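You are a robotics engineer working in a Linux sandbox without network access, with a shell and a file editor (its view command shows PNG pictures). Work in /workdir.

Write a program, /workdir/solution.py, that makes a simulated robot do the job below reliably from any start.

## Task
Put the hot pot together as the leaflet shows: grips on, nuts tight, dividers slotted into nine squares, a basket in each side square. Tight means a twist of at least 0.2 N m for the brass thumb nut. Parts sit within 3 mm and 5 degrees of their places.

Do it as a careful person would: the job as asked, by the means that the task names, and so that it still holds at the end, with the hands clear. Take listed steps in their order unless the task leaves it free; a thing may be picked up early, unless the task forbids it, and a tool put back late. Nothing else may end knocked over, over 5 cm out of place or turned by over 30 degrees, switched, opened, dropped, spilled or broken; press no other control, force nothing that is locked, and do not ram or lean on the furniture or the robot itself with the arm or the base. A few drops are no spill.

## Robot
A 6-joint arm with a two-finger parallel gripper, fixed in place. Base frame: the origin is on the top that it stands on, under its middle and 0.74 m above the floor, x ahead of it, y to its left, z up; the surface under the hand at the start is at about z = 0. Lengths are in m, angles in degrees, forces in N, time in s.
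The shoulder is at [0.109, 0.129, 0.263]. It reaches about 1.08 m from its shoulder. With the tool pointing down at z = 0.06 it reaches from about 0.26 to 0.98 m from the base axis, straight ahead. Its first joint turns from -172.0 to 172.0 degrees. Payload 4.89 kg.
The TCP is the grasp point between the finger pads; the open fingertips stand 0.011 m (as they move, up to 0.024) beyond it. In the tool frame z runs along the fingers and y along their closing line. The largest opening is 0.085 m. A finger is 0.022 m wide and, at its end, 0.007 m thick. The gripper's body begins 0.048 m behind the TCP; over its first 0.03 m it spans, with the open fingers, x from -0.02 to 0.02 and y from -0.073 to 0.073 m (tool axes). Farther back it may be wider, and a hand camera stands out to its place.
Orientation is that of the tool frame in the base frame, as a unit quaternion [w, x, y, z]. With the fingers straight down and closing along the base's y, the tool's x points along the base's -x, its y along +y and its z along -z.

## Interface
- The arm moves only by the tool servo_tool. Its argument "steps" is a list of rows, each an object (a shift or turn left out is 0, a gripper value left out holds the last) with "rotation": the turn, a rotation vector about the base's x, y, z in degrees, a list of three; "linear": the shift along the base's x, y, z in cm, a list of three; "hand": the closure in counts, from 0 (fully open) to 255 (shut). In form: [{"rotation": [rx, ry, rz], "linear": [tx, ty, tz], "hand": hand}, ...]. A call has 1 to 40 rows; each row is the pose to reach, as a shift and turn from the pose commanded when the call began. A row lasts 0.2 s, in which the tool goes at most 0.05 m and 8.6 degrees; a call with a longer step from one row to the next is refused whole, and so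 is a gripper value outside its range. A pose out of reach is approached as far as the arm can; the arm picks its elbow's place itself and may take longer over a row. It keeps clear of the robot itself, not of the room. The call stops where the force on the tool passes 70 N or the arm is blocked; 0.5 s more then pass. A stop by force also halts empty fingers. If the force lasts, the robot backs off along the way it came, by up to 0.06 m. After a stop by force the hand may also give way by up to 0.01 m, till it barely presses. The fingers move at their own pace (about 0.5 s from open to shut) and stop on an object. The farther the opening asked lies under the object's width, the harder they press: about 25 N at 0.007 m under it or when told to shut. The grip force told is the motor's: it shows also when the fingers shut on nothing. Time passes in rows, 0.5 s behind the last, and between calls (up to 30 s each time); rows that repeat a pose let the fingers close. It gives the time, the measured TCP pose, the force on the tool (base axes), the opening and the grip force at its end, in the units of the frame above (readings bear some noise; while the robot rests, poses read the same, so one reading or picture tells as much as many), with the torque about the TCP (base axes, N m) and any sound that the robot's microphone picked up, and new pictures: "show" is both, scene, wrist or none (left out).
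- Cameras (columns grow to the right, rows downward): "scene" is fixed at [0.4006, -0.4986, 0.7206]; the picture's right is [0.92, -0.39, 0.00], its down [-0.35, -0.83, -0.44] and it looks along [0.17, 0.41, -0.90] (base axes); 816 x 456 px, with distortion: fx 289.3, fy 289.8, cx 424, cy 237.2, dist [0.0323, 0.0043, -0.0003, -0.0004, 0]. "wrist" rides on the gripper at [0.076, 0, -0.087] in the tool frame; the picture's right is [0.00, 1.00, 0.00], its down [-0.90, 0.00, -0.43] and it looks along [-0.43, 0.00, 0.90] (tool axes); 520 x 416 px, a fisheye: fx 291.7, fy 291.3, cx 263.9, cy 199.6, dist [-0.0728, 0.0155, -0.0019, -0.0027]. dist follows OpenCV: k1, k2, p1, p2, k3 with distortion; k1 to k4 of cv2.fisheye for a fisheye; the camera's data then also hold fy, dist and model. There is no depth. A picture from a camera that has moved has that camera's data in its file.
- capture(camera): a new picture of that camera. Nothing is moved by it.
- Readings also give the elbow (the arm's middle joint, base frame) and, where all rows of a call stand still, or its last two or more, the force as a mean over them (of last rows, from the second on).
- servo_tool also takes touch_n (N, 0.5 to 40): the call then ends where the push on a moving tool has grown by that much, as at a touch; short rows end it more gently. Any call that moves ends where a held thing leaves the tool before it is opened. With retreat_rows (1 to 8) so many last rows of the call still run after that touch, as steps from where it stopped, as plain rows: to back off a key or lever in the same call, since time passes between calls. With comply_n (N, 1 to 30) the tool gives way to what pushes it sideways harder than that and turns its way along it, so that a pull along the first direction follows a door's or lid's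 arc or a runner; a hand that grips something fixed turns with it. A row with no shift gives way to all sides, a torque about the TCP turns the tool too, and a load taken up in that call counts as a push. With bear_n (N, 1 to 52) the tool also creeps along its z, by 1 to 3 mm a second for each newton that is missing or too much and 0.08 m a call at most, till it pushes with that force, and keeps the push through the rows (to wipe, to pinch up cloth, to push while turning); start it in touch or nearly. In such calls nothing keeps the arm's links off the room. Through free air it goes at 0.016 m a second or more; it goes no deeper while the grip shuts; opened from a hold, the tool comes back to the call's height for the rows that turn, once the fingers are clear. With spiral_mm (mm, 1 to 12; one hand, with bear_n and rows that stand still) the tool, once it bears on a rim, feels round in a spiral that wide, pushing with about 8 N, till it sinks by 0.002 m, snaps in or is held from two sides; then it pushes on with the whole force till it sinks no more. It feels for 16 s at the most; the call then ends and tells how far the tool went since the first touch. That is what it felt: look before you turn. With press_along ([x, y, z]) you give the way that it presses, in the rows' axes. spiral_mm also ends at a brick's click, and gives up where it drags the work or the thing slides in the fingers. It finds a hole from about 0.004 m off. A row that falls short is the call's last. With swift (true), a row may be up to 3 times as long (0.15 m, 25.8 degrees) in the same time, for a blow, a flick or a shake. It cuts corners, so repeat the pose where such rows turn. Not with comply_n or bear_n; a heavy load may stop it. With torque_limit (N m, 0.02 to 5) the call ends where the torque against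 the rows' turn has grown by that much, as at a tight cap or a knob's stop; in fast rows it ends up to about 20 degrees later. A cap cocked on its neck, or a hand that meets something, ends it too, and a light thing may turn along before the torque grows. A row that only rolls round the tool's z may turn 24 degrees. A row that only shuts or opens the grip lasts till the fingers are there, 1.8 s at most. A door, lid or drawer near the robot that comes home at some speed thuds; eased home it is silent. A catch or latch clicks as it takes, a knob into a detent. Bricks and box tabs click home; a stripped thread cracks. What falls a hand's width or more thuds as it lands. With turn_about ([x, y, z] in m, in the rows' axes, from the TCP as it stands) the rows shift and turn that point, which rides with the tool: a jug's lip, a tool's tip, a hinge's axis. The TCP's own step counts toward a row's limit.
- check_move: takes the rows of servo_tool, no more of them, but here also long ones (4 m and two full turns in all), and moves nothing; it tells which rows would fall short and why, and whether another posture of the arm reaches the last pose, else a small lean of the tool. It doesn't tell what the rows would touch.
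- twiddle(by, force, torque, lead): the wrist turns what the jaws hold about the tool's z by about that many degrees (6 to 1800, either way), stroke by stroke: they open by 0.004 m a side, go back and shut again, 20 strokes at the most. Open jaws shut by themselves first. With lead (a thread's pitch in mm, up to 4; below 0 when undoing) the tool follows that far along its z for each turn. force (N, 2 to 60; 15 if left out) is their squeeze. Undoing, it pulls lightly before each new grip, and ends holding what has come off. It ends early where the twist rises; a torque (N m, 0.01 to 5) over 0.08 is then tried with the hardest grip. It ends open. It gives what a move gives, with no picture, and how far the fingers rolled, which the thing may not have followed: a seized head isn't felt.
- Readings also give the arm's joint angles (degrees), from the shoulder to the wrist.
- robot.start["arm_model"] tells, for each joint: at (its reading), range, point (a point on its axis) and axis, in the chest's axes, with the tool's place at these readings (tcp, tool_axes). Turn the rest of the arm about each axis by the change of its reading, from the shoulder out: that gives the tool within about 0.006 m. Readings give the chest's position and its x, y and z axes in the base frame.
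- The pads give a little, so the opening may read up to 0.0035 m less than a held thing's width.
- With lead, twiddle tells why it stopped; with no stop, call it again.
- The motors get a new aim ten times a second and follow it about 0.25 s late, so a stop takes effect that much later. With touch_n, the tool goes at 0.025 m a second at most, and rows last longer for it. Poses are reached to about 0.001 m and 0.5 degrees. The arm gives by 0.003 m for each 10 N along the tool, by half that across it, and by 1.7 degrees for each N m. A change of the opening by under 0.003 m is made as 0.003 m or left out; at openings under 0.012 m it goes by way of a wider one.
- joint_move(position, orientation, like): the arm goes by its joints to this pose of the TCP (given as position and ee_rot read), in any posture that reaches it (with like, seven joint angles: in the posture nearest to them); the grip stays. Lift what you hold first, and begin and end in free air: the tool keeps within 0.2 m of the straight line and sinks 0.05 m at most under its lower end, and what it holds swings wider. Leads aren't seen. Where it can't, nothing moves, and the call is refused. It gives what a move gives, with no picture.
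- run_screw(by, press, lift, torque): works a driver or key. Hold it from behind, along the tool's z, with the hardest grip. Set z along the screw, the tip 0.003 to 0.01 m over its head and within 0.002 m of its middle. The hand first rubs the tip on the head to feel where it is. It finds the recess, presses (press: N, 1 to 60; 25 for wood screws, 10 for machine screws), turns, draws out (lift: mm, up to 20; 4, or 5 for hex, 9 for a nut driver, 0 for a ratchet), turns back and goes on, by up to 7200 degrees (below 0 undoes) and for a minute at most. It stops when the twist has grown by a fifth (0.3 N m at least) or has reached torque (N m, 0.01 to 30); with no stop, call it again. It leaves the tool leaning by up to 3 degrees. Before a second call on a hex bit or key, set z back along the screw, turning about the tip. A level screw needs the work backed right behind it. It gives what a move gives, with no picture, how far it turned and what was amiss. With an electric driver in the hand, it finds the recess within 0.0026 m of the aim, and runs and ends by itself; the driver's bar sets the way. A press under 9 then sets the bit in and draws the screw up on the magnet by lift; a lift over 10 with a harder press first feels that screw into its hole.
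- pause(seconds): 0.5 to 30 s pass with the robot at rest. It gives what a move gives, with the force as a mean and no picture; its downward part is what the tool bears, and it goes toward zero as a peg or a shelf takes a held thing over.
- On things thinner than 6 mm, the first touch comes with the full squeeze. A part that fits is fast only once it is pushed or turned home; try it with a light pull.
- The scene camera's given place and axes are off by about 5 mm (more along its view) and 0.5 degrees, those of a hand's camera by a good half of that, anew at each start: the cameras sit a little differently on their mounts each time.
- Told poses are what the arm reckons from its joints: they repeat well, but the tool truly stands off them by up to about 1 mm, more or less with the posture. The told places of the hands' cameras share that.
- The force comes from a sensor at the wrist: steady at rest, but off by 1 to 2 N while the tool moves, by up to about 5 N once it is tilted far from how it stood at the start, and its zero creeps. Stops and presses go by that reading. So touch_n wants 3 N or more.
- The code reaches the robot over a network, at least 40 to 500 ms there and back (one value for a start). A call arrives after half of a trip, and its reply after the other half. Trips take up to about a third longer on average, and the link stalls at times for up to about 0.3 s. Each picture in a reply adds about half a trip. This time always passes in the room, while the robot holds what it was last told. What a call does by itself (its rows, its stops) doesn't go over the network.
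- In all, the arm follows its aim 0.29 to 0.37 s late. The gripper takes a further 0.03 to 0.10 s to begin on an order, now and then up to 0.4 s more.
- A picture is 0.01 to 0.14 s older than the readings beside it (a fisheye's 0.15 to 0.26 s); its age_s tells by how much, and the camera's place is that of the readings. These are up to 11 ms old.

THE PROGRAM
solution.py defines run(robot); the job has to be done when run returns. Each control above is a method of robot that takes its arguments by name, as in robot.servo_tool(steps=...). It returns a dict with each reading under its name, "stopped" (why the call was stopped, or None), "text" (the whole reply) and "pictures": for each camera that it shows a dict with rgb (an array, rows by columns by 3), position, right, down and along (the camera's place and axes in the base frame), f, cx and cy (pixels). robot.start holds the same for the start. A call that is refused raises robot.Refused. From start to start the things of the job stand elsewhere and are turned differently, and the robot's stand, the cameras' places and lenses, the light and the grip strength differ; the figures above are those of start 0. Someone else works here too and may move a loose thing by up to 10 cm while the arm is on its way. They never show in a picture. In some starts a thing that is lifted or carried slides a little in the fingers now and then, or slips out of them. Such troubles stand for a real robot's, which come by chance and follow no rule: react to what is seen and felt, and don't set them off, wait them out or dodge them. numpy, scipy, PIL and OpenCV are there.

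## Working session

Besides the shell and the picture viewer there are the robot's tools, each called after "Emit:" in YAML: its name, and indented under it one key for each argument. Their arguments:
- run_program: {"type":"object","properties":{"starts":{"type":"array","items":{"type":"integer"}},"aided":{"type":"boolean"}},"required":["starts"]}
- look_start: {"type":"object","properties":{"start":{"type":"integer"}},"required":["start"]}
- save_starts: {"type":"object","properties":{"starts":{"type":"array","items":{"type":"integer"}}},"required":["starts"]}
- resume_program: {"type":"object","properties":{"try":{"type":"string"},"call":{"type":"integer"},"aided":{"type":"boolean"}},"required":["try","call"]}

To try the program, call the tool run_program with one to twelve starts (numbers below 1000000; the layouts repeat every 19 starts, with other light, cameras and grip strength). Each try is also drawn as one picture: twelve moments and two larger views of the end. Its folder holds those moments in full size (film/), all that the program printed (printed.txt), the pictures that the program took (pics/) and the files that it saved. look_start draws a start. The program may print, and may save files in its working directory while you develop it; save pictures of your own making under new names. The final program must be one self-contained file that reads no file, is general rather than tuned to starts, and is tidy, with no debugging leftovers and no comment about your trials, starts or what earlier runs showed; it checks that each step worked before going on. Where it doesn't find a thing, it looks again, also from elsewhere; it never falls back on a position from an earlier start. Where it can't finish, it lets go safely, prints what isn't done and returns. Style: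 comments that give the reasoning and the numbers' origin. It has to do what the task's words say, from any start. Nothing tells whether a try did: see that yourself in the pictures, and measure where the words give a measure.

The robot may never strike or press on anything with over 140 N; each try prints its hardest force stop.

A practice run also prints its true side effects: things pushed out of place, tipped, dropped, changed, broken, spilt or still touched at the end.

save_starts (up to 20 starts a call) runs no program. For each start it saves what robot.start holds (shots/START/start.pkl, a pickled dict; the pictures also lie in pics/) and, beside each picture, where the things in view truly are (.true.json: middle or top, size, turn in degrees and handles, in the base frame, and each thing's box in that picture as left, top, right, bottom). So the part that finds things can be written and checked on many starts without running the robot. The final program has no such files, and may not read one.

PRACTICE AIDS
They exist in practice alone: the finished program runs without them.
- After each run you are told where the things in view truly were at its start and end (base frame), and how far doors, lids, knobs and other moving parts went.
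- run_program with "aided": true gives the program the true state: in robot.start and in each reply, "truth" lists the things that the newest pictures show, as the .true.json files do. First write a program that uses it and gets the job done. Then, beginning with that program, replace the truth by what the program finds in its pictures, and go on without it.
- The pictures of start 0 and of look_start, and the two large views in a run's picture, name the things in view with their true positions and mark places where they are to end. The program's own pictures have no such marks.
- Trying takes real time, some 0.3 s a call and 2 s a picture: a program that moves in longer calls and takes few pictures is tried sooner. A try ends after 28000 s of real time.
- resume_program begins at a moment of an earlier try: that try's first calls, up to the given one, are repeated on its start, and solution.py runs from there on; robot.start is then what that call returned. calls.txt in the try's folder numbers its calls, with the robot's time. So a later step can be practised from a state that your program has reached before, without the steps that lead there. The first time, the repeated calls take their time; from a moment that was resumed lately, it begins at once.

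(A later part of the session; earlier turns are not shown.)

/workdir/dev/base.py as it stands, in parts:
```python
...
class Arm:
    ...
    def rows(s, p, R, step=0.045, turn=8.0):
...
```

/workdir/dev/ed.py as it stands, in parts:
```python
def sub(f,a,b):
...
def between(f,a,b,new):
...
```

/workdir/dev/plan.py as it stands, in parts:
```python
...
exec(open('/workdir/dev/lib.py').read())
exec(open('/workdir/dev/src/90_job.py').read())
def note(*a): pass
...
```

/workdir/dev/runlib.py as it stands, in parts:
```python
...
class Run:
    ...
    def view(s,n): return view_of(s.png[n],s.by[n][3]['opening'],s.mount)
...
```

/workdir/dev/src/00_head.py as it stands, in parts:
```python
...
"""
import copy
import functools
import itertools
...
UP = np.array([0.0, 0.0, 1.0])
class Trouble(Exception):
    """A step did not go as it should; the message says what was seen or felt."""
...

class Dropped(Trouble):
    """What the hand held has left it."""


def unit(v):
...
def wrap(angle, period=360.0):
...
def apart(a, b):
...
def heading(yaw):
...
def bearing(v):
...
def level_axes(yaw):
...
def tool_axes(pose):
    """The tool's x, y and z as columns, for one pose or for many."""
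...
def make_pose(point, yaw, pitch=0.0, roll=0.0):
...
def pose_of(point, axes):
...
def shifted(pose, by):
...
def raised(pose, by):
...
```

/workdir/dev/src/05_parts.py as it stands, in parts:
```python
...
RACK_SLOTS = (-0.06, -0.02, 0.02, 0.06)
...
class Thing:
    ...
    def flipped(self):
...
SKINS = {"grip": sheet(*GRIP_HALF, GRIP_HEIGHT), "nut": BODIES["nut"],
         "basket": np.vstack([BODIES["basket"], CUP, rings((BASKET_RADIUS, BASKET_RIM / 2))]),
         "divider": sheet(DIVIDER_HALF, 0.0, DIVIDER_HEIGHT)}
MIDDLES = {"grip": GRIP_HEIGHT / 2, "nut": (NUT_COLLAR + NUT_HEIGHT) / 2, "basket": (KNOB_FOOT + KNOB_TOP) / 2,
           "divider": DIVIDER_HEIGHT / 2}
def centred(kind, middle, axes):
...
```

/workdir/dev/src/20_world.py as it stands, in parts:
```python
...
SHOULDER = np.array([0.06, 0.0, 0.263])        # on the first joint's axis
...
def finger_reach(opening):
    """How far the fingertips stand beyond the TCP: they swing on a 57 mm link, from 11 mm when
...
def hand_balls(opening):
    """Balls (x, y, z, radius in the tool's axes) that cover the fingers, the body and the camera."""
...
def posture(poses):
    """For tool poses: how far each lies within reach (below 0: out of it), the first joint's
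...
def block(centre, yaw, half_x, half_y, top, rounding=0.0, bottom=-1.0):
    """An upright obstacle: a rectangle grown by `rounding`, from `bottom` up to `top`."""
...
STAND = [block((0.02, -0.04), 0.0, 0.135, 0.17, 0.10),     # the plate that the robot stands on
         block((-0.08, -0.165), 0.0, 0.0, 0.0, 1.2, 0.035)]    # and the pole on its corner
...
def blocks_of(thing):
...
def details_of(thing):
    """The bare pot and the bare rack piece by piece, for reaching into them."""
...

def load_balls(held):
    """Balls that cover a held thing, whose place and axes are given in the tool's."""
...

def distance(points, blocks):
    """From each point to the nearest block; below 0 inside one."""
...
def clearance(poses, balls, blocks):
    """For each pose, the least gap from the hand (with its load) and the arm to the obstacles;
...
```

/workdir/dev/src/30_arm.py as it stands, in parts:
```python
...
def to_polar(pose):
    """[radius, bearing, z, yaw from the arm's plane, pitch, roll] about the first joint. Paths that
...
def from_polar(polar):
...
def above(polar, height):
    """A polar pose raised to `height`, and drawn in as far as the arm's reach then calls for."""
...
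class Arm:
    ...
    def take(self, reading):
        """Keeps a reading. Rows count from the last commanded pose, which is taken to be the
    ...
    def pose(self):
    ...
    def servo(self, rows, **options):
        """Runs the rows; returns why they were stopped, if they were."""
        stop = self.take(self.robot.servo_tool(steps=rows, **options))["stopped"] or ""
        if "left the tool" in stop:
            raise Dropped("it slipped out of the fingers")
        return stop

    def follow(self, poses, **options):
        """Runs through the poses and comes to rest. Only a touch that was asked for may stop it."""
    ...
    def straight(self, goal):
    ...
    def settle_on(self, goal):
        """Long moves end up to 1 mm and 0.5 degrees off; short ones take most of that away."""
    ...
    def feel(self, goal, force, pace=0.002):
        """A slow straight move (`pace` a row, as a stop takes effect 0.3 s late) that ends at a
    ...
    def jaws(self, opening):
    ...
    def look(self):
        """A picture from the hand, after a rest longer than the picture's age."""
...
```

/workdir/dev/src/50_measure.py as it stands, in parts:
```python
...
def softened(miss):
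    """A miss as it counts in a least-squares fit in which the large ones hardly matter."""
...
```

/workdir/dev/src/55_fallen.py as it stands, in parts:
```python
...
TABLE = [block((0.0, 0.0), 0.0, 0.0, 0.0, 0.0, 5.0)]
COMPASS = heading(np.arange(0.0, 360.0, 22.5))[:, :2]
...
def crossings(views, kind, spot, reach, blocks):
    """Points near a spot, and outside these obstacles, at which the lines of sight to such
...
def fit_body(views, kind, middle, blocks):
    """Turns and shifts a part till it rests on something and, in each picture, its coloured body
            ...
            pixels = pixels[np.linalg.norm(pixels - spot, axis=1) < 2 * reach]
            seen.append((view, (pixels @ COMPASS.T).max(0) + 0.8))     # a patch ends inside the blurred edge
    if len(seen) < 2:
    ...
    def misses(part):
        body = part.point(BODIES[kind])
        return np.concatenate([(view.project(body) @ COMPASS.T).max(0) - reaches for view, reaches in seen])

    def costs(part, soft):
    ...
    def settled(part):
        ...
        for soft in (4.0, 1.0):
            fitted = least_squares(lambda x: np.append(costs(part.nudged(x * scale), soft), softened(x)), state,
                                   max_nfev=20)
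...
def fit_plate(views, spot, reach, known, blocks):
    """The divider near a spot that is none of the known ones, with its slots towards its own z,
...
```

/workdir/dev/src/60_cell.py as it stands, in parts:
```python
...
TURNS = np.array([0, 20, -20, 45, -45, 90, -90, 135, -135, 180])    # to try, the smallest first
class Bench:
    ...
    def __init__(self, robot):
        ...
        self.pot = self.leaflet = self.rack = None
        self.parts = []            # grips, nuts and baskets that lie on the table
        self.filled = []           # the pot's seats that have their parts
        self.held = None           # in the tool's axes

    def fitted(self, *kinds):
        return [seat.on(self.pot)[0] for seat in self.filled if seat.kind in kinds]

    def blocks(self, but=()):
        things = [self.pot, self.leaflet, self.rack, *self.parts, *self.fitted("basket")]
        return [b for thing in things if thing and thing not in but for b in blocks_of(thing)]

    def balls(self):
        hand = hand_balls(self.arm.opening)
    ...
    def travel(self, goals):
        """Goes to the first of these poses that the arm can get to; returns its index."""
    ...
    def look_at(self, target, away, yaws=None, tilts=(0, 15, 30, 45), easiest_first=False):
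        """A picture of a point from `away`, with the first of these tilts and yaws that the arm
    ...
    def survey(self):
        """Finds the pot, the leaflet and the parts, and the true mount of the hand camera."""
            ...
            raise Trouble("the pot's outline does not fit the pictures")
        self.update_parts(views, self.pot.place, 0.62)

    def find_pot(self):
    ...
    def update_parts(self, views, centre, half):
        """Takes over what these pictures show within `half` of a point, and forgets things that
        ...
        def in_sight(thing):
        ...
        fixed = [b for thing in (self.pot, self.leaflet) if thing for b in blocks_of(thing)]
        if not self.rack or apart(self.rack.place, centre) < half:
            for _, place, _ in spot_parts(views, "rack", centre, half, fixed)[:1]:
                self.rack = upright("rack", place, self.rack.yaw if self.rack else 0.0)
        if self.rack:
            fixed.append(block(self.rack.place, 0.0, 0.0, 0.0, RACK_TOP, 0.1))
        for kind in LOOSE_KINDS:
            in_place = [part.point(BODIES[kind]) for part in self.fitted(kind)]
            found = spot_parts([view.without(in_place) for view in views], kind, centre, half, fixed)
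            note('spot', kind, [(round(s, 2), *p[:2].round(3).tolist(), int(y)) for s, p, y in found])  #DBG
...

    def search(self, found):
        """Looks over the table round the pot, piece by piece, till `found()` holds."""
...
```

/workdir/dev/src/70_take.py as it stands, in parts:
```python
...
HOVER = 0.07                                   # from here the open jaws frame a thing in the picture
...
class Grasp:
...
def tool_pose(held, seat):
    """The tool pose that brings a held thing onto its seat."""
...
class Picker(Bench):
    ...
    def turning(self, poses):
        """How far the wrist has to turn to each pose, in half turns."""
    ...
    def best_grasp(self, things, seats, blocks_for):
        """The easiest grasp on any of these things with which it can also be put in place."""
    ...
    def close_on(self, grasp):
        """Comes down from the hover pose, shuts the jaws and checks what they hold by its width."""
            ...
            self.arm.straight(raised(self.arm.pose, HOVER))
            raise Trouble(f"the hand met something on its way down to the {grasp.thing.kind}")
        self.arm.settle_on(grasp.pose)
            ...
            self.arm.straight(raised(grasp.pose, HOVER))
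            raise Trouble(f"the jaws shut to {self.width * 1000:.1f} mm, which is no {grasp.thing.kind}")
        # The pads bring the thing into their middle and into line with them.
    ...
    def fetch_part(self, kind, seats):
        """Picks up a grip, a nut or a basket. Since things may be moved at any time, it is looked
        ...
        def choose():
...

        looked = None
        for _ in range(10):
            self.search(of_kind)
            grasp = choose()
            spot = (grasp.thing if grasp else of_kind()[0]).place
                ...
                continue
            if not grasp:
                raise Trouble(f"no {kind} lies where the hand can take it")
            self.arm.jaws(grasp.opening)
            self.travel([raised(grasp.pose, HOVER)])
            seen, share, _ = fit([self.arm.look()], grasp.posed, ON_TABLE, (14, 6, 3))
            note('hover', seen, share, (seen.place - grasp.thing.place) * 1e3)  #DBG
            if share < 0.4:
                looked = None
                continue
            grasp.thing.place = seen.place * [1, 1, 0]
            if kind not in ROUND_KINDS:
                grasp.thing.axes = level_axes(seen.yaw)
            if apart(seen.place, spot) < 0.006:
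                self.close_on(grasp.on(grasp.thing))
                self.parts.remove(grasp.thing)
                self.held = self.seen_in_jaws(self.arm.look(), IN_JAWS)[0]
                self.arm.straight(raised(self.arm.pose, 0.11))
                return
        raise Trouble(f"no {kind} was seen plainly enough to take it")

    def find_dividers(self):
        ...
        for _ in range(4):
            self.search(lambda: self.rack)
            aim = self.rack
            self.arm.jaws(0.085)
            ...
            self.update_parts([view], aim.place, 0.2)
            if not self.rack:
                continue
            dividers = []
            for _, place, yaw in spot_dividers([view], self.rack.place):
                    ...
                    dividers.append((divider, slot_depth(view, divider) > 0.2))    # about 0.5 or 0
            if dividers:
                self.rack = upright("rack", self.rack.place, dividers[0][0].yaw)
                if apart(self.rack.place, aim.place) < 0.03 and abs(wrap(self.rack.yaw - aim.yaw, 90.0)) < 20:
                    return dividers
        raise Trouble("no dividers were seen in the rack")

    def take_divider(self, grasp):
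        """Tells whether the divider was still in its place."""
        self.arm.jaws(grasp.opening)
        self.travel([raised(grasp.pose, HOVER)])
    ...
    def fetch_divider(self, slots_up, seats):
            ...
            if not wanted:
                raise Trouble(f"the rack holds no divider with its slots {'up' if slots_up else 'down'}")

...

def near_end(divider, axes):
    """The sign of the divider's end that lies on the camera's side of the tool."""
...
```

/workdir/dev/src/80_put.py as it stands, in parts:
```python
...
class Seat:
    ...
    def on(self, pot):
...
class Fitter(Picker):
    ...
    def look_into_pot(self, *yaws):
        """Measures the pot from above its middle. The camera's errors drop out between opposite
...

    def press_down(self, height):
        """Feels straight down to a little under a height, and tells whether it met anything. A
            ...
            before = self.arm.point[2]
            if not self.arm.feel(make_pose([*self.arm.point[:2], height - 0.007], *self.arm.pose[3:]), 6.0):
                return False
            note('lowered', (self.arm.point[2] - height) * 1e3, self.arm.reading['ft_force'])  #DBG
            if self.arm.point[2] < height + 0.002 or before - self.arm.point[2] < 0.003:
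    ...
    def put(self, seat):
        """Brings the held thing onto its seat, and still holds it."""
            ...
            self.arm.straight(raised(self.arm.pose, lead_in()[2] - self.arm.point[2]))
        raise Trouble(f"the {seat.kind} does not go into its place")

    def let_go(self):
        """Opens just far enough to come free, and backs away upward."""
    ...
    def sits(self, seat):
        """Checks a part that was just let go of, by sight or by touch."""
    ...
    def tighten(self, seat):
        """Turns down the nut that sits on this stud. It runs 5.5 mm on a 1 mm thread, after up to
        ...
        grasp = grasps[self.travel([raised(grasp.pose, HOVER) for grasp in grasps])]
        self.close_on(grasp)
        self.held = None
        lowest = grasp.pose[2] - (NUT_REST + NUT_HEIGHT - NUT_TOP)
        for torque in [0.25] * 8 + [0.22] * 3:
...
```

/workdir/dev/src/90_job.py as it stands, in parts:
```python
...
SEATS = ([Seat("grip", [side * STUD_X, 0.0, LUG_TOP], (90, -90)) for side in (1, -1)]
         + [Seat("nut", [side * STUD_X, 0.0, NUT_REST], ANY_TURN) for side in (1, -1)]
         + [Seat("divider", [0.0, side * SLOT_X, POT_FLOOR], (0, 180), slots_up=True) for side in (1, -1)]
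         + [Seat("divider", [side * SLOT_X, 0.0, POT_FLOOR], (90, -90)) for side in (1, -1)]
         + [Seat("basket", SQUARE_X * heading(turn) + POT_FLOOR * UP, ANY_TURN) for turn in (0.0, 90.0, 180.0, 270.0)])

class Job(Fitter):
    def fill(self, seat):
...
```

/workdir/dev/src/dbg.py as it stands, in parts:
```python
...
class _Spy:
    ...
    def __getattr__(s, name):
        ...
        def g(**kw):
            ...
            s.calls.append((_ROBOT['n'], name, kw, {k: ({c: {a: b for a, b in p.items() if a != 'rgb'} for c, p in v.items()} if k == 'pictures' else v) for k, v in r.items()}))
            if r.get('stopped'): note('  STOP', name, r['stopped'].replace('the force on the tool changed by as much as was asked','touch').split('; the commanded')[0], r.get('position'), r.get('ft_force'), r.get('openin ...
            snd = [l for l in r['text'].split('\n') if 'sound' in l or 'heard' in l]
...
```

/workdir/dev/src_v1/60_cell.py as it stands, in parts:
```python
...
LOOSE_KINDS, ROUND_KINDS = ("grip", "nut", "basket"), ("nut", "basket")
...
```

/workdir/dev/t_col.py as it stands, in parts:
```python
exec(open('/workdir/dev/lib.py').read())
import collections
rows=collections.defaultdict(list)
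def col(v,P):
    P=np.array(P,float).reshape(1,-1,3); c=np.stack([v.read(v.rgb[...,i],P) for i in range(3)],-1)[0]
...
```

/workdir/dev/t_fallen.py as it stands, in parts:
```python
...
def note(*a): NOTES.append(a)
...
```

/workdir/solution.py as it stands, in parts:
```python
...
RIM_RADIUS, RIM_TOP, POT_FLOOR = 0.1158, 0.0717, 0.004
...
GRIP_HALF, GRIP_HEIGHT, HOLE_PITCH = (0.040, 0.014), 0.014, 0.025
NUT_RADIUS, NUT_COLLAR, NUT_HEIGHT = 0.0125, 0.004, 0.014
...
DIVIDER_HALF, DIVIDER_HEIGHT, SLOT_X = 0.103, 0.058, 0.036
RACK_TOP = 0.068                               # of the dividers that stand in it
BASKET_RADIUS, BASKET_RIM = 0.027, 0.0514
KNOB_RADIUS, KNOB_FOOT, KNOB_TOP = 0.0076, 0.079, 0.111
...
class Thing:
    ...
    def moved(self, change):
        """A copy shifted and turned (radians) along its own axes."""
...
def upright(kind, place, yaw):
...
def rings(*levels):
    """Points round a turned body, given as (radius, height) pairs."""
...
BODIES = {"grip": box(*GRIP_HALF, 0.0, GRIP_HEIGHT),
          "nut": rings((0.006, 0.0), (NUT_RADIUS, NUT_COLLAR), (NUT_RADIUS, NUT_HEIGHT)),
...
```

```bash
cd /workdir; python3 - <<'E'
exec(open('dev/ed.py').read())
sub('55_fallen.py',"(pixels @ COMPASS.T).max(0) + 0.8))     # a patch ends inside the blurred edge","(pixels @ COMPASS.T).max(0) + 0.5))")
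sub('55_fallen.py','''        return np.concatenate([(view.project(body) @ COMPASS.T).max(0) - reaches for view, reaches in seen])
''','''        miss = np.concatenate([(view.project(body) @ COMPASS.T).max(0) - reaches for view, reaches in seen])
        return miss - np.tanh(miss).mean()             # blur makes all patches a little too wide or narrow
''')
sub('55_fallen.py',"soft), softened(x)), state,","soft), 2.0 * softened(x / 2.0)), state,")
E
python3 dev/t_fallen.py '021_*' grip nut | cut -c1-150
cat > dev/src/85_recover.py <<'E'
# ---------------------------------------------------------------------------------- recovering

MOST_LEAN = 63.0                               # of the tool, beyond which the wrist comes too low
X, Y = np.eye(3)[:2]
ROUND = heading(np.arange(0.0, 180.0, 15.0))

# Where a part that lies any way up can be pinched: (point, closing line, width, cost). Holds far
# from the middle cost more, since the part may pivot in them.
HOLDS = {"grip": [([x, 0.0, MIDDLES["grip"]], axis, width, 80.0 * abs(x)) for x in (0.0, 0.028, -0.028)
                  for axis, width in ((Y, 2 * GRIP_HALF[1]), (UP, GRIP_HEIGHT))]
         + [(MIDDLES["grip"] * UP, X, 2 * GRIP_HALF[0], 4.0)],
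         "nut": [(MIDDLES["nut"] * UP, axis, 2 * NUT_RADIUS, 0.0) for axis in ROUND]
         + [(NUT_HEIGHT / 2 * UP, UP, NUT_HEIGHT, 3.0)],
         "basket": [(MIDDLES["basket"] * UP, axis, 2 * KNOB_RADIUS, 0.0) for axis in ROUND]
         + [(BASKET_RIM / 2 * UP, axis, 2 * BASKET_RADIUS, 6.0) for axis in ROUND],
         "divider": [([x, 0.0, z], axis, width, 50.0 * abs(x)) for x in (0.0, 0.05, -0.05, 0.07, -0.07, 0.09, -0.09)
                     for z, axis, width in ((DIVIDER_HEIGHT - 0.006, Y, 0.002), (0.006, Y, 0.002),
                                            (DIVIDER_HEIGHT / 2, UP, DIVIDER_HEIGHT))]}

Pinch = collections.namedtuple("Pinch", "cost pose width opening held")


def turned(axis, angle):
    return Rotation.from_rotvec(np.radians(angle) * np.asarray(axis)).as_matrix()


def lean_of(axes):
    return np.degrees(np.arccos(np.clip(-axes[..., 2, 2], -1.0, 1.0)))


def pinches(part):
    """Ways to pinch a part from above or at a slant, deep between the pads or at their very tips.
    The pads may take a divider's faces askew, as it turns into line with them when lifted."""
    found = []
    for point, axis, width, cost in HOLDS[part.kind]:
        across = Y if abs(axis[0]) > 0.99 else unit(np.cross(axis, np.cross(X, axis)))
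        skews = (0, 15, -15, 30, -30) if width < 0.003 else (0,)
        sides = (0.0,) if part.kind == "divider" else (0.0, 0.007, -0.007)
        opening = min(0.085, width + (0.010 if width == DIVIDER_HEIGHT else 0.015))
        for sign, turn, skew in itertools.product((1, -1), range(0, 360, 15), skews):
            own = turned(axis, turn) @ np.column_stack([across, sign * axis, np.cross(across, sign * axis)])
            axes = part.axes @ turned(X, skew) @ own
            if lean_of(axes) > MOST_LEAN:
                continue
            for side, past in itertools.product(sides, (0.008, 0.005, 0.002)):
                on_pad = np.array([side, 0.0, finger_reach(width) - past])
                effort = cost + (lean_of(axes) / 35) ** 2 + abs(skew) / 15 + 150 * abs(side) + 400 * (0.008 - past)
                found.append(Pinch(effort, pose_of(part.point(point) - axes @ on_pad, axes), width, opening,
                                   Thing(part.kind, on_pad - point @ own, own.T)))
    return found


def backed(poses, by):
    """Poses drawn back along their own fingers."""
    return poses - by * np.concatenate([tool_axes(poses)[..., 2], np.zeros_like(poses[..., 3:])], -1)


def gap_to(points, balls):
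    return (np.linalg.norm(points[:, None] - balls[:, :3], axis=-1) - balls[:, 3]).min()


class Rescuer(Fitter):
    """Finds a part that has fallen or lies awkwardly, and stands it up on a free spot. Each time
    that it has let go of the part it looks at it anew, so it does not matter how the part settles."""

    def look_around(self, target, away, tilts, yaw):
        """Pictures of a point from four sides, each at the first tilt that has it in plain sight."""
        views, blocks = [], self.details()
        for side in yaw + np.arange(0.0, 360.0, 90.0):
            eyes = [target + away * turned(heading(side + 90.0), -tilt) @ UP for tilt in tilts]
            clear = [tilt for tilt, eye in zip(tilts, eyes) if in_sight(target[None], eye, blocks)]
            try:
                views.append(self.look_at(target, away, side + TURNS[:5], clear or [min(tilts)]))
            except NoWay:
                continue
        return views

    def seen_near(self, views, kind, spot, reach):
        """Parts of a kind near a spot that are not where one is known to be, the plainest first."""
        if len(views) < 2:
            return []
        if kind == "divider":
            fits = [fit_plate(views, spot, reach, self.racked + self.fitted(kind), self.details())]
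        else:
            known = [part for part in self.parts if part.kind == kind] + self.fitted(kind)
            views = [view.without([part.point(BODIES[kind]) for part in known]) for view in views]
            fits = [fit_body(views, kind, point, self.details())
                    for point in crossings(views, kind, spot, reach, self.details())[:3]]
        note('near', [(part, share) for part, share in fits])  #DBG
        return [part for part, share in sorted(fits, key=lambda pair: -pair[1]) if share > 0.4]

    def locate(self, kind, spot):
        """Looks for a stray part round a spot, and failing that all over the table. What shows
        there is then measured from closer by and at more of a slant."""
        for centre in [spot, *self.table_pieces()]:
            inward = min(1.0, 0.85 / apart(centre, SHOULDER))
            target = (SHOULDER + inward * (centre - SHOULDER)) * [1, 1, 0] + 0.08 * UP
            views = self.look_around(target, 0.29, (25, 10), self.arm.pose[3])
            for self.stray in self.seen_near(views, kind, target, 0.3):
                away = 0.2 if kind in ("grip", "nut") else 0.26
                yaw = self.stray.yaw + 90.0 * round(wrap(self.arm.pose[3] - self.stray.yaw) / 90.0)
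                close = self.look_around(self.stray.middle, away, (40, 25, 10, 55), yaw)
                found = self.seen_near(close if len(close) > 2 else close + views, kind, self.stray.middle, 0.06)
                if found:
                    self.stray = found[0]
                    self.update_parts(views, target, 0.2)
                    return
            self.stray = None
            if views:
                self.update_parts(views, target, 0.2)
        raise Trouble(f"the {kind} is nowhere to be seen")

    def free_spots(self, room):
        """Places well on the table and within easy reach that have this much room round them."""
        plan = Plan(self.overview, self.pot.place, 0.5, 0.0, 0.02)
        on_table = plan.mean_over(plan.share("table"), ring(0.0, room + 0.03), room + 0.03, 0.0) > 0.8
        gaps = distance(plan.points, self.blocks(but=[self.stray]) + STAND)
        awkward = np.maximum(0.0, np.abs(np.linalg.norm((plan.points - SHOULDER)[..., :2], axis=-1) - 0.6) - 0.1)
        worth = 1.0 + np.minimum(gaps, room + 0.08) - awkward - 0.1 * np.linalg.norm(plan.points - self.arm.point, axis=-1)
        return [place for _, place, _ in plan.peaks(lambda _: worth, [0.0], 0.0, 0.07, on_table & (gaps > room))[:10]]

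    def can_pinch(self, poses, opening, width, blocks):
        """For poses at which the jaws shut or open, the least gap on the hand's way there."""
        gaps = np.minimum(*[clearance(poses, hand_balls(jaws), blocks) for jaws in (opening, width)])
        for way in (backed(poses, 0.015), *(raised(backed(poses, 0.03), lift) for lift in (0.0, 0.025, 0.05, 0.1))):
            free = gaps > 0
            if free.any():
                gaps[free] = np.minimum(gaps[free], clearance(way[free], hand_balls(opening), blocks))
        return gaps

    def free_pinches(self, part):
        """The pinches with which the hand gets to a part, the best first. The fingertips have to
        rub on the table to catch the edges of a divider that lies flat on it."""
        floor = block(part.place, 0.0, 0.0, 0.0, -0.004 if part.kind == "divider" else -0.001, 5.0)
        blocks = [b for b in self.details() if distance(part.middle, [b]) < 0.35]
        found = []
        for (width, opening), group in itertools.groupby(sorted(pinches(part), key=lambda pinch: pinch.width),
                                                         lambda pinch: (pinch.width, pinch.opening)):
            body = hand_balls(width)[hand_balls(width)[:, 2] < -0.03]
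            group = [pinch for pinch in group if gap_to(pinch.held.skin, body) > 0.002]
            poses = np.array([pinch.pose for pinch in group]).reshape(-1, 6)
            gaps = self.can_pinch(poses, opening, width, blocks)
            over_floor = clearance(poses, hand_balls(width), [floor])
            found += [pinch._replace(cost=pinch.cost + 500.0 * max(0.0, 0.006 - gap))
                      for pinch, gap, over in zip(group, gaps, over_floor) if gap > 0.0005 and over > 0]
        return sorted(found, key=lambda pinch: pinch.cost)

    def table_pose(self, held, width, up, slack, spots):
        """The best pose for letting go of a part on the table, with `up` (in the tool's axes)
        within `slack` of upright; or None."""
        lean = math.degrees(math.acos(np.clip(-up[2], -1.0, 1.0)))
        opening = min(0.085, width + 0.012)
        for eased in np.linspace(0.0, min(slack, lean), 4):
            if lean - eased > MOST_LEAN:
                continue
            upward = turned(unit(np.cross(UP, up) + 1e-9), eased) @ up
            balls, skin = hand_balls(opening), held.skin
            height = max(-(skin @ upward).min(), (balls[:, 3] - balls[:, :3] @ upward).max() - 0.002)
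            if height + (skin @ upward).min() > 0.005:
                continue           # the hand would meet the table first, and the part would fall
            leans = np.degrees([math.asin(-upward[0]), math.atan2(-upward[1], -upward[2])])
            for spot in spots:
                poses = np.array([make_pose(height * UP, yaw, *leans) for yaw in np.arange(0.0, 360.0, 20.0)])
                poses[:, :2] = (spot - tool_axes(poses) @ skin.mean(0))[:, :2]
                gaps = np.minimum(self.can_pinch(poses, opening, width, self.blocks(but=[self.stray])),
                                  posture(poses)[0] / 2)
                if gaps.max() > 0.003:
                    return poses[np.argmax(np.minimum(gaps, 0.015) - 0.002 * self.turning(poses) - (gaps <= 0.003))]
        return None

    def rim_places(self):
        """Where a divider can lie across the pot's rim, its top edge standing 17 mm out over it,
        so that the hand can take it by its faces and stand it up."""
        places = []
        for turn, side in itertools.product((90, -90, 100, -100, 80, -80), (1, -1)):
            out = heading(self.pot.yaw + turn)
            axes = np.column_stack([side * np.cross(UP, out), side * UP, out])
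            divider = Thing("divider", self.pot.place + 0.075 * out + (RIM_TOP + 0.001) * UP, axes)
            if side < 0 and places and np.allclose(places[-1].place, divider.place):
                places.append(divider)
            elif side > 0 and any(pinch.held.axes[2, 2] < -0.7 for pinch in self.free_pinches(divider)):
                places.append(divider)
        return places

    def plan_move(self, part, skip):
        """A pinch and a pose at which to let go that bring a part nearer to standing upright: at
        once if that can be done; else by way of its side (a nut) or of the pot's rim (a divider);
        else just out into the open. The `skip` best pinches have failed before."""
        spots = self.free_spots(0.12 if part.kind == "divider" else 0.06)
        options = self.free_pinches(part)

        def on_table(up, slack):
            return lambda pinch: self.table_pose(pinch.held, pinch.width, up(pinch.held.axes), slack, spots)

        def on_rim(pinch):
            poses = np.array([tool_pose(pinch.held, place) for place in rim]).reshape(-1, 6)
            poses = poses[lean_of(tool_axes(poses)) < MOST_LEAN]
            free = self.can_pinch(poses, pinch.opening, pinch.width, self.details()) > 0.0005
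            return poses[free][0] if free.any() and pinch.width > 0.003 else None

        def nearer(axis):
            return -axis * np.sign(axis[2] + 1e-9)

        if part.kind == "divider":
            stages = [on_table(lambda axes: axes[:, 2], 0.0), on_rim, on_table(lambda axes: nearer(axes[:, 1]), 55.0)]
        elif part.kind == "grip":
            stages = [on_table(lambda axes: nearer(axes[:, 2]), 48.0)]
        else:
            stages = [on_table(lambda axes: axes[:, 2], 15.0),
                      on_table(lambda axes: unit(axes[2, 2] * axes[:, 2] - UP + 1e-9), 12.0)]
        for stage in stages:
            rim = self.rim_places() if stage is on_rim else []
            tried, plans = set(), []
            for pinch in options:
                key = (pinch.width, *pinch.held.axes.round(2).ravel())
                goal = None if key in tried else stage(pinch)
                tried.add(key)
                if goal is not None:
                    plans.append((pinch.cost + (lean_of(tool_axes(goal)) / 35) ** 2, pinch, goal))
                if len(plans) > 5 + skip:
                    break
            if plans:
                note('stage', stages.index(stage), len(options), len(plans))  #DBG
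                return sorted(plans, key=lambda plan: plan[0])[skip % len(plans)][1:]
        raise Trouble(f"the hand cannot get at the {part.kind} where it lies")

    def reach_in(self, pose):
        """Goes to just behind a pose among the pot's or the rack's pieces, coming from above."""
        near = backed(pose, 0.03)
        self.travel([raised(near, lift) for lift in (0.05, 0.075, 0.1, 0.13)])
        if self.arm.feel(near, 6.0, pace=0.005):
            raise Trouble("the hand met something on its way down")
        self.arm.settle_on(near)

    def lift_out(self):
        """Lifts what is held, first 2 cm the way in which it comes free most easily."""
        start, blocks = self.arm.pose, self.details() + TABLE
        skin = self.load(self.held).skin

        def ease(step):
            way = np.array([step / 3, step, step + 0.02 * UP, step + 0.04 * UP, step + 0.07 * UP])
            hand = clearance(start + np.pad(way, ((0, 0), (0, 3))), hand_balls(self.width), blocks)
            load = distance(skin + way[:, None], blocks).min(1)
            return np.minimum(hand, 0.003).sum() + np.minimum(load, 0.003).sum() + 0.1 * step[2]

        step = max([0.02 * UP, *rings((0.012, 0.016), (0.018, 0.008))[::2]], key=ease)
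        note('lift', step * 1e3)  #DBG
        if self.arm.feel(shifted(start, step), 15.0) or self.arm.feel(shifted(start, step + 0.07 * UP), 15.0, pace=0.005):
            self.arm.feel(start, 8.0)
            raise Trouble(f"the {self.held.kind} is caught on something")

    def pinch(self, pinch):
        self.arm.jaws(pinch.opening)
        self.reach_in(pinch.pose)
        self.arm.feel(pinch.pose, 6.0)
        if np.linalg.norm(self.arm.point - pinch.pose[:3]) > 0.004:
            raise Trouble("the fingers met something short of the part")
        self.width = self.arm.jaws(0.0)
        note('pinch', pinch.pose, pinch.width, pinch.held.place * 1e3, self.width, self.arm.reading['ft_force'])  #DBG
        if not -min(0.004, pinch.width / 2) < self.width - pinch.width < 0.008:
            raise Trouble(f"the jaws shut to {self.width * 1000:.1f} mm, which is no {pinch.held.kind}")
        self.width, self.held = pinch.width, pinch.held
        self.lift_out()
        self.stray = None

    def set_down(self, goal):
        """Feels the held part down till it stands, and loosens the jaws."""
        self.travel([raised(goal, lift) for lift in (0.05, 0.075, 0.1)])
        self.arm.settle_on(raised(goal, 0.02))
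        self.press_down(goal[2], 4.0)
        note('set down', self.arm.pose, (self.arm.point[2] - goal[2]) * 1e3)  #DBG
        self.stray, self.held = self.load(self.held), None
        self.arm.straight(raised(self.arm.pose, 0.001))
        self.arm.jaws(min(0.085, self.width + 0.012))

    def back_off(self):
        """Opens the hand and draws it back along its fingers, and then up."""
        self.held = None
        if self.arm.opening < 0.07:
            self.arm.jaws(max(0.014, self.arm.opening + 0.004))
        self.arm.feel(backed(self.arm.pose, 0.03), 15.0, pace=0.005)
        self.arm.straight(from_polar(above(to_polar(self.arm.pose), self.arm.point[2] + 0.08)[None])[0])

    def take_anew(self):
        """Shifts the loose jaws along a divider that stands on the table, to hold it as usual."""
        divider = upright("divider", self.stray.middle * [1, 1, 0], self.stray.yaw)
        turn = 0 if abs(wrap(self.arm.pose[3] - divider.yaw)) < 90 else 180
        grasp = Grasp(divider, turn, -25, 0.002, 0.014, 0.0)
        self.arm.straight(grasp.pose)
        shift, plain = divider_shift(self.arm.look(), divider, ends=(near_end(divider, self.arm.axes),))
        note('anew', shift * 1e3, plain)  #DBG
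        if plain > 0.3 and abs(shift) < 0.015:
            grasp = grasp.on(divider.moved(np.array([shift, 0, 0, 0, 0, 0])))
        self.close_on(grasp)
        self.stray = None
        self.arm.straight(raised(self.arm.pose, 0.11))

    def put_aside(self):
        """Stands the held part on a free spot, from where it can be taken anew."""
        kind = self.held.kind
        goal = self.table_pose(self.held, self.width, self.held.axes[:, 2], 0.0 if kind == "divider" else 15.0,
                               self.free_spots(0.12 if kind == "divider" else 0.06))
        if goal is None:
            raise Trouble(f"there is no free spot for the {kind}")
        self.set_down(goal)

    def is_settled(self, part, seats):
        """Takes a part into account that sits in one of these seats, or stands where it can be
        fetched from as usual; tells whether it does."""
        for seat in seats:
            off = min(np.linalg.norm(part.place - place.place) + 0.0005 * part.tilt
                      + (0.0 if part.kind in ROUND_KINDS else 0.001 * abs(wrap(part.yaw - place.yaw)))
                      for place in seat.on(self.pot))
            if off < 0.005:
                self.seated = seat
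                return True
        standing = upright(part.kind, part.place, part.yaw)
        if part.kind == "divider":
            if part.tilt < 7 and abs(part.middle[2] + DIVIDER_HEIGHT / 2 - RACK_TOP) < 0.003 and self.in_rack(part):
                return True
        elif part.tilt < 10 and abs(part.place[2]) < 0.003:
            standing.place[2] = 0.0
            if self.best_grasp([standing], seats[0].on(self.pot), lambda _: self.blocks(but=[self.stray])):
                self.parts.append(standing)
                return True
        return False

    def recover(self, seats, spot):
        """Brings a stray part back into the job. A divider ends up in the hand."""
        kind, failures = seats[0].kind, 0
        for _ in range(8):
            self.arm.jaws(0.085)
            self.locate(kind, spot)
            part, spot = self.stray, self.stray.middle
            if (kind == "grip" and part.tilt > 90) or (kind == "divider" and not seats[0].slots_up):
                part = part.flipped()
            note('located', part, part.tilt)  #DBG
            if self.is_settled(part, seats):
                self.stray = None
                return
            if kind == "divider" and part.skin[:, 2].max() < 0.005:
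                part = centred(kind, part.middle * [1, 1, 0] + 0.001 * UP, level_axes(0.0) @ flat_axes(part))
            pinch, goal = self.plan_move(part, failures)
            try:
                self.pinch(pinch)
                self.set_down(goal)
                spot = self.stray.middle
                if kind == "divider" and self.stray.tilt < 5:
                    self.take_anew()
                    return
            except Trouble as trouble:
                note('FAILED', trouble)  #DBG
                if self.held and self.stray is None and not isinstance(trouble, Dropped):
                    raise
                failures += 1
                spot = self.arm.point
            self.back_off()
        raise Trouble(f"the {kind} could not be stood up again")


def flat_axes(divider):
    """A divider's axes once it is laid quite flat."""
    y = np.sign(divider.axes[2, 1]) * UP
    x = heading(bearing(divider.axes[:, 0]))
    return np.column_stack([x, y, np.cross(x, y)])


E
python3 - <<'E'
exec(open('/workdir/dev/ed.py').read())
sub('85_recover.py',"level_axes(0.0) @ flat_axes(part)","flat_axes(part)")
sub('00_head.py','import copy\n','import collections\nimport copy\n')
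between('20_world.py','def load_balls','def distance','''def block_round(part):
    """One obstacle round a part that lies any way up."""
    axis = part.axes[:, 2 if part.kind == "basket" else 0]
    axes = level_axes(bearing(axis))
    low, high = (part.skin @ axes).min(0), (part.skin @ axes).max(0)
    return block(axes @ (low + high) / 2, bearing(axis), *(high - low)[:2] / 2, high[2])


def load_balls(held):
    """Balls that cover a held thing, whose place and axes are given in the tool's."""
    local = {"grip": [(x, 0.0, 0.014, 0.015) for x in (-0.028, 0.0, 0.028)],
             "nut": [(0.0, 0.0, 0.013, 0.014)],
             "basket": [(0.0, 0.0, 0.026, 0.032)],
             "divider": [(x, 0.0, z, 0.016) for x in np.linspace(-0.09, 0.09, 7) for z in (0.015, 0.043)]}[held.kind]
    return np.array([[*held.point(ball[:3]), ball[3]] for ball in local])


''')
between('60_cell.py','''        self.parts = []  ''','    def balls(self)','''        self.overview = []         # the first pictures of the table
        self.parts = []            # grips, nuts and baskets that stand on the table
        self.racked = []           # the dividers in the rack
        self.filled = []           # the pot's seats that have their parts
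        self.stray = None          # a part that lies anywhere else, any way up
        self.held = None           # in the tool's axes

    @property
    def held(self):
        return self.arm.held

    @held.setter
    def held(self, thing):
        self.arm.held = thing

    def fitted(self, *kinds):
        return [seat.on(self.pot)[0] for seat in self.filled if seat.kind in kinds]

    def blocks(self, but=()):
        things = [self.pot, self.leaflet, self.rack, *self.parts, *self.fitted("basket")]
        return ([b for thing in things if thing and thing not in but for b in blocks_of(thing)]
                + ([block_round(self.stray)] if self.stray and self.stray not in but else []))

    def details(self):
        """The same obstacles, but with the pot and the rack piece by piece, and without the stray."""
        things = [self.leaflet, *self.parts, *self.racked, *self.fitted(*SKINS)]
        return ([b for thing in things if thing for b in blocks_of(thing)]
                + [b for thing in (self.pot, self.rack) if thing for b in details_of(thing)])

''')
sub('60_cell.py','''        self.held = None           # in the tool's axes

    @property
    def held(self):
        return self.arm.held

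    @held.setter
    def held(self, thing):
        self.arm.held = thing
''','''        self.held = None           # in the tool's axes
''')
sub('60_cell.py','''        self.update_parts(views, self.pot.place, 0.62)
''','''        self.overview = views
        self.update_parts(views, self.pot.place, 0.62)
''')
between('60_cell.py','''        if not self.rack or apart(self.rack.place, centre) < half:''','''        for kind in LOOSE_KINDS:''','''        if not self.rack or apart(self.rack.place, centre) < half:
            # Its dividers hide much of the rack, so its colour gives its place only within 4 cm.
            for _, place, _ in spot_parts(views, "rack", centre, half, fixed)[:1]:
                if not self.rack or apart(place, self.rack.place) > 0.05:
                    self.rack = upright("rack", place, self.rack.yaw if self.rack else 0.0)
        if self.rack:
            fixed.append(block(self.rack.place, 0.0, 0.0, 0.0, RACK_TOP, 0.1))
''')
sub('60_cell.py','''            in_place = [part.point(BODIES[kind]) for part in self.fitted(kind)]
            found = spot_parts([view.without(in_place) for view in views], kind, centre, half, fixed)''','''            elsewhere = [part.point(BODIES[kind]) for part in (*self.fitted(kind), self.stray) if part and part.kind == kind]
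            found = spot_parts([view.without(elsewhere) for view in views], kind, centre, half, fixed)''')
between('60_cell.py','    def search(self',None,'''    def table_pieces(self):
        """Spots round the pot from which, together, the whole table within reach shows."""
        spots = [self.pot.point(radius * heading(turn + 45 * radius))
                 for radius, turn in itertools.product((0.25, 0.5), range(0, 360, 45))]
        blocks = STAND + (blocks_of(self.leaflet) if self.leaflet else [])
        return [spot for spot in spots if distance(spot, blocks) > 0.03 and apart(spot, SHOULDER) < 1.05]

    def search(self, found):
        """Looks over the table, piece by piece, till `found()` holds; tells whether it does."""
        for spot in self.table_pieces():
            if found():
                break
            try:
                self.update_parts([self.look_at(spot, 0.38)], spot, 0.25)
            except NoWay:
                continue           # out of the arm's reach; the other pieces overlap it
        return found()


''')
# losing the load
sub('00_head.py','''class Dropped(Trouble):
    """What the hand held has left it."""
''','''class Astray(Trouble):
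    """A part is not where or how it should be, but somewhere near `spot`."""

    def __init__(self, message, spot):
        super().__init__(message)
        self.spot = spot


class Dropped(Astray):
    """What the hand held has left it."""
''')
between('30_arm.py','''        stop = self.take(self.robot.servo_tool(steps=rows''','    def follow(self','''        before = self.opening
        stop = self.take(self.robot.servo_tool(steps=rows, **options))["stopped"] or ""
        emptied = "hand" not in rows[0] and before > 0.001 and self.opening < min(before / 2, 0.0007)
        if "left the tool" in stop or emptied:
            raise Dropped("it slipped out of the fingers", self.point)
        return stop

''')
sub('dbg.py','raise Dropped("it slipped out of the fingers")','raise Dropped("it slipped out of the fingers", s.point)')
sub('80_put.py','''    def press_down(self, height):''','''    def press_down(self, height, force=6.0):''')
sub('80_put.py',"*self.arm.pose[3:]), 6.0):\n                return False\n            note('lowered'","*self.arm.pose[3:]), force):\n                return False\n            note('lowered'")
# fetching
sub('70_take.py','''            self.search(of_kind)
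            grasp = choose()''','''            if not self.search(of_kind):
                raise Astray(f"no {kind} stands on the table", self.pot.place)
            grasp = choose()''')
sub('70_take.py','''            if not grasp:
                raise Trouble(f"no {kind} lies where the hand can take it")
            self.arm.jaws(grasp.opening)
            self.travel([raised(grasp.pose, HOVER)])
''','''            if not grasp:
                break
            self.arm.jaws(grasp.opening)
            self.travel([raised(grasp.pose, HOVER)])
''')
sub('70_take.py','''            if share < 0.4:
                looked = None
                continue
''','''            if share < 0.4:
                looked, doubts = None, doubts + 1
                if doubts > 2:
                    break
                continue
''')
sub('70_take.py','        looked = None\n        for _ in range(10):','        looked, doubts = None, 0\n        for _ in range(10):')
sub('70_take.py','''                self.close_on(grasp.on(grasp.thing))
                self.parts.remove(grasp.thing)
''','''                self.parts.remove(grasp.thing)
                self.close_on(grasp.on(grasp.thing))
''')
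sub('70_take.py','''        raise Trouble(f"no {kind} was seen plainly enough to take it")
''','''        self.parts = [part for part in self.parts if apart(part.place, spot) > 0.015]
        raise Astray(f"the {kind} does not stand so that it can be taken as usual", spot)
''')
sub('70_take.py','''            raise Trouble(f"the hand met something on its way down to the {grasp.thing.kind}")''','''            raise Astray(f"the hand met something on its way down to the {grasp.thing.kind}", grasp.thing.place)''')
sub('70_take.py','''            raise Trouble(f"the jaws shut to {self.width * 1000:.1f} mm, which is no {grasp.thing.kind}")''','''            raise Astray(f"the jaws shut to {self.width * 1000:.1f} mm, which is no {grasp.thing.kind}", grasp.thing.place)''')
sub('70_take.py','''            self.search(lambda: self.rack)
''','''            if not self.search(lambda: self.rack):
                raise Trouble("the rack is nowhere to be seen")
''')
sub('70_take.py','''            if not self.rack:
                continue
            dividers = []''','''            dividers = []''')
between('70_take.py','''            if dividers:
                self.rack = upright''','    def take_divider','''            if dividers:
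                self.racked = [divider for divider, _ in dividers]
                self.rack = rack_under(self.racked, self.rack.place)
                if apart(self.rack.place, aim.place) < 0.04 and abs(wrap(self.rack.yaw - aim.yaw, 90.0)) < 20:
                    return dividers
        self.racked = []
        raise Astray("no divider stands in the rack", self.rack.place)

''')
sub('70_take.py','''        self.close_on(grasp)
        return True
''','''        self.racked.remove(grasp.thing)
        self.close_on(grasp)
        return True
''')
sub('70_take.py','''                raise Trouble(f"the rack holds no divider with its slots {'up' if slots_up else 'down'}")''','''                raise Astray(f"the rack holds no divider with its slots {'up' if slots_up else 'down'}", self.rack.place)''')
sub('70_take.py','''def near_end(''','''def rack_under(dividers, near):
    """The rack that has these dividers in its slots, and lies nearest to a rough place."""
    yaw = dividers[0].yaw + np.median([wrap(divider.yaw - dividers[0].yaw, 180.0) for divider in dividers])
    along, across, _ = (np.array([divider.place - near for divider in dividers]) @ level_axes(yaw)).T
    middles = [across.min() - slot for slot in RACK_SLOTS]
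    middle = min(middles, key=lambda m: abs(m) + 10.0 * max(0.0, across.max() - m - RACK_SLOTS[-1] - 0.01))
    return upright("rack", near + level_axes(yaw) @ [np.median(along), middle, 0.0], yaw)


def near_end(''')
sub('85_recover.py',"and self.in_rack(part):","and in_rack:")
sub('85_recover.py','''        if part.kind == "divider":
            if part.tilt < 7''','''        if part.kind == "divider":
            along, across, _ = np.abs((part.middle - self.rack.place) @ self.rack.axes)
            in_rack = along < 0.02 and across < 0.07
            if part.tilt < 7''')
sub('80_put.py','''        raise Trouble(f"the {seat.kind} does not go into its place")''','''        raise Trouble(f"the {seat.kind} does not go into its place")''')
between('90_job.py','class Job',None,'''class Job(Rescuer):
    def open_seats(self):
        """The empty seats of the leaflet's first step that is not done."""
        empty = [seat for seat in SEATS if seat not in self.filled]
        return [seat for seat in empty if (seat.kind, seat.slots_up) == (empty[0].kind, empty[0].slots_up)]

    def finish(self, seat):
        if seat.kind == "nut":
            self.tighten(seat)
        self.filled.append(seat)
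        self.pot.kind = POT_KINDS[len(self.fitted("grip"))]

    def fill(self, seat):
        if not self.held:
            if seat.kind in ("grip", "nut"):
                self.look_into_pot(self.arm.pose[3], self.arm.pose[3] + 180.0)
            if seat.kind == "divider":
                self.fetch_divider(seat.slots_up, seat.on(self.pot))
            else:
                self.fetch_part(seat.kind, seat.on(self.pot))
        self.put(seat)
        self.let_go()
        if not self.sits(seat):
            raise Astray(f"the {seat.kind} does not sit in its place", self.pot.point(seat.place))
        self.finish(seat)

    def mend(self, trouble):
        """Gets back to a state from which the job can go on: a part that would not go in is taken
        anew, and a stray one is fetched back."""
        seats = self.open_seats()
        if isinstance(trouble, Dropped):
            self.back_off()
        elif self.held:
            self.put_aside()
            if seats[0].kind == "divider":
                self.take_anew()
                return
            self.back_off()
            trouble = Astray(str(trouble), self.stray.middle)
        if isinstance(trouble, Astray):
            self.seated = None
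            self.recover(seats, trouble.spot)
            if self.seated:
                self.finish(self.seated)

    def work(self):
        trouble, setbacks = None, collections.Counter()
        while self.open_seats():
            seat = self.open_seats()[0]
            note('==', seat.kind)  #DBG
            try:
                if trouble:
                    self.mend(trouble)
                else:
                    self.fill(seat)
                trouble = None
            except Trouble as new:
                print(f"{seat.kind}: {new}")
                note('TROUBLE', new)  #DBG
                setbacks[seat] += 1
                if setbacks[seat] > 5:
                    raise
                trouble = new


def run(robot):
    job = Job(robot)
    try:
        job.survey()
        job.work()
        job.look_into_pot(job.arm.pose[3])
    except Trouble as trouble:
        print(f"Not finished: {trouble}")
''')
E
cat > dev/src/t5.py <<'E'
E
python3 - <<'E'
s=open('/workdir/dev/src/90_job.py').read()
open('/workdir/dev/build.sh','w').write('''#!/bin/bash
# build.sh [final | test-file]
cd /workdir
if [ "$1" = final ]; then cat dev/src/[0-9][0-9]_*.py | grep -v '#DBG' > solution.py
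elif [ -n "$1" ]; then cat dev/src/[0-9][0-9]_*.py dev/src/$1 dev/src/dbg.py > solution.py
else cat dev/src/[0-9][0-9]_*.py dev/src/dbg.py > solution.py; fi
python3 -m py_compile solution.py && wc -l solution.py
''')
E
dev/build.sh; python3 -m pyflakes solution.py 2>&1 | head
```

```text
2 grip [ 0. -1.  1.] tilt 1 0 q [0.84 0.5  0.27] 3 (4, [(53, 1), (184, 90), (60, 2), (60, 1)]) 0.6
3 nut [ 0. -1.  1.] tilt 4 0 q [0.81] 1 (4, [(53, 4), (65, 156), (64, 123), (67, 40)]) 0.2
8 grip [-0. -2. -0.] tilt 1 0 q [0.7  0.45 0.42] 3 (4, [(76, 1), (154, 87), (82, 1), (84, 5)]) 0.8
9 nut [-0. -1.  1.] tilt 5 0 q [0.84] 1 (4, [(65, 5), (80, 159), (125, 90), (124, 90)]) 0.2
14 grip [-0.  1.  0.] tilt 1 0 q [0.91 0.31 0.27] 3 (4, [(46, 1), (166, 96), (52, 1), (52, 2)]) 0.5
15 nut none
20 nut [-0.  1.  6.] tilt 139 0 q [1.] 1 (4, [(51, 15), (50, 164), (49, 139), (74, 57)]) 0.2
24 grip [0. 0. 0.] tilt 0 180 q [0.83 0.62 0.44] 3 (4, [(63, 0), (202, 85), (70, 1), (70, 1)]) 0.6
25 nut [0. 0. 1.] tilt 6 0 q [0.77 0.5  0.38] 3 (3, [(85, 6), (92, 157), (149, 91), (133, 94)]) 0.6
34 nut [0. 0. 1.] tilt 176 180 q [0.85 0.31 0.17] 3 (3, [(74, 0), (58, 176), (118, 90), (119, 93)]) 0.6
38 grip [-1.  1.  0.] tilt 1 0 q [0.64 0.45 0.36] 3 (4, [(113, 1), (218, 94), (119, 2), (119, 1)]) 0.9
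43 grip [ 1. -1. -0.] tilt 0 0 q [0.88 0.52 0.38] 3 (4, [(45, 0), (169, 96), (52, 0), (52, 0)]) 0.6
44 nut [ 3. -2.  9.] tilt 178 0 q [0.4  0.33 0.23] 3 (3, [(209, 2), (209, 178), (215, 83), (221, 92)]) 0.7
49 grip [-3. -4.  1.] tilt 67 114 q [0.67 0.38 0.29] 3 (4, [(292, 10), (196, 87), (120, 67), (171, 70)]) 0.6
50 nut [-2. -1.  1.] tilt 9 0 q [1.] 1 (4, [(36, 9), (41, 159), (116, 90), (108, 90)]) 0.2
2267 solution.py
python3.13: No module named pyflakes
```

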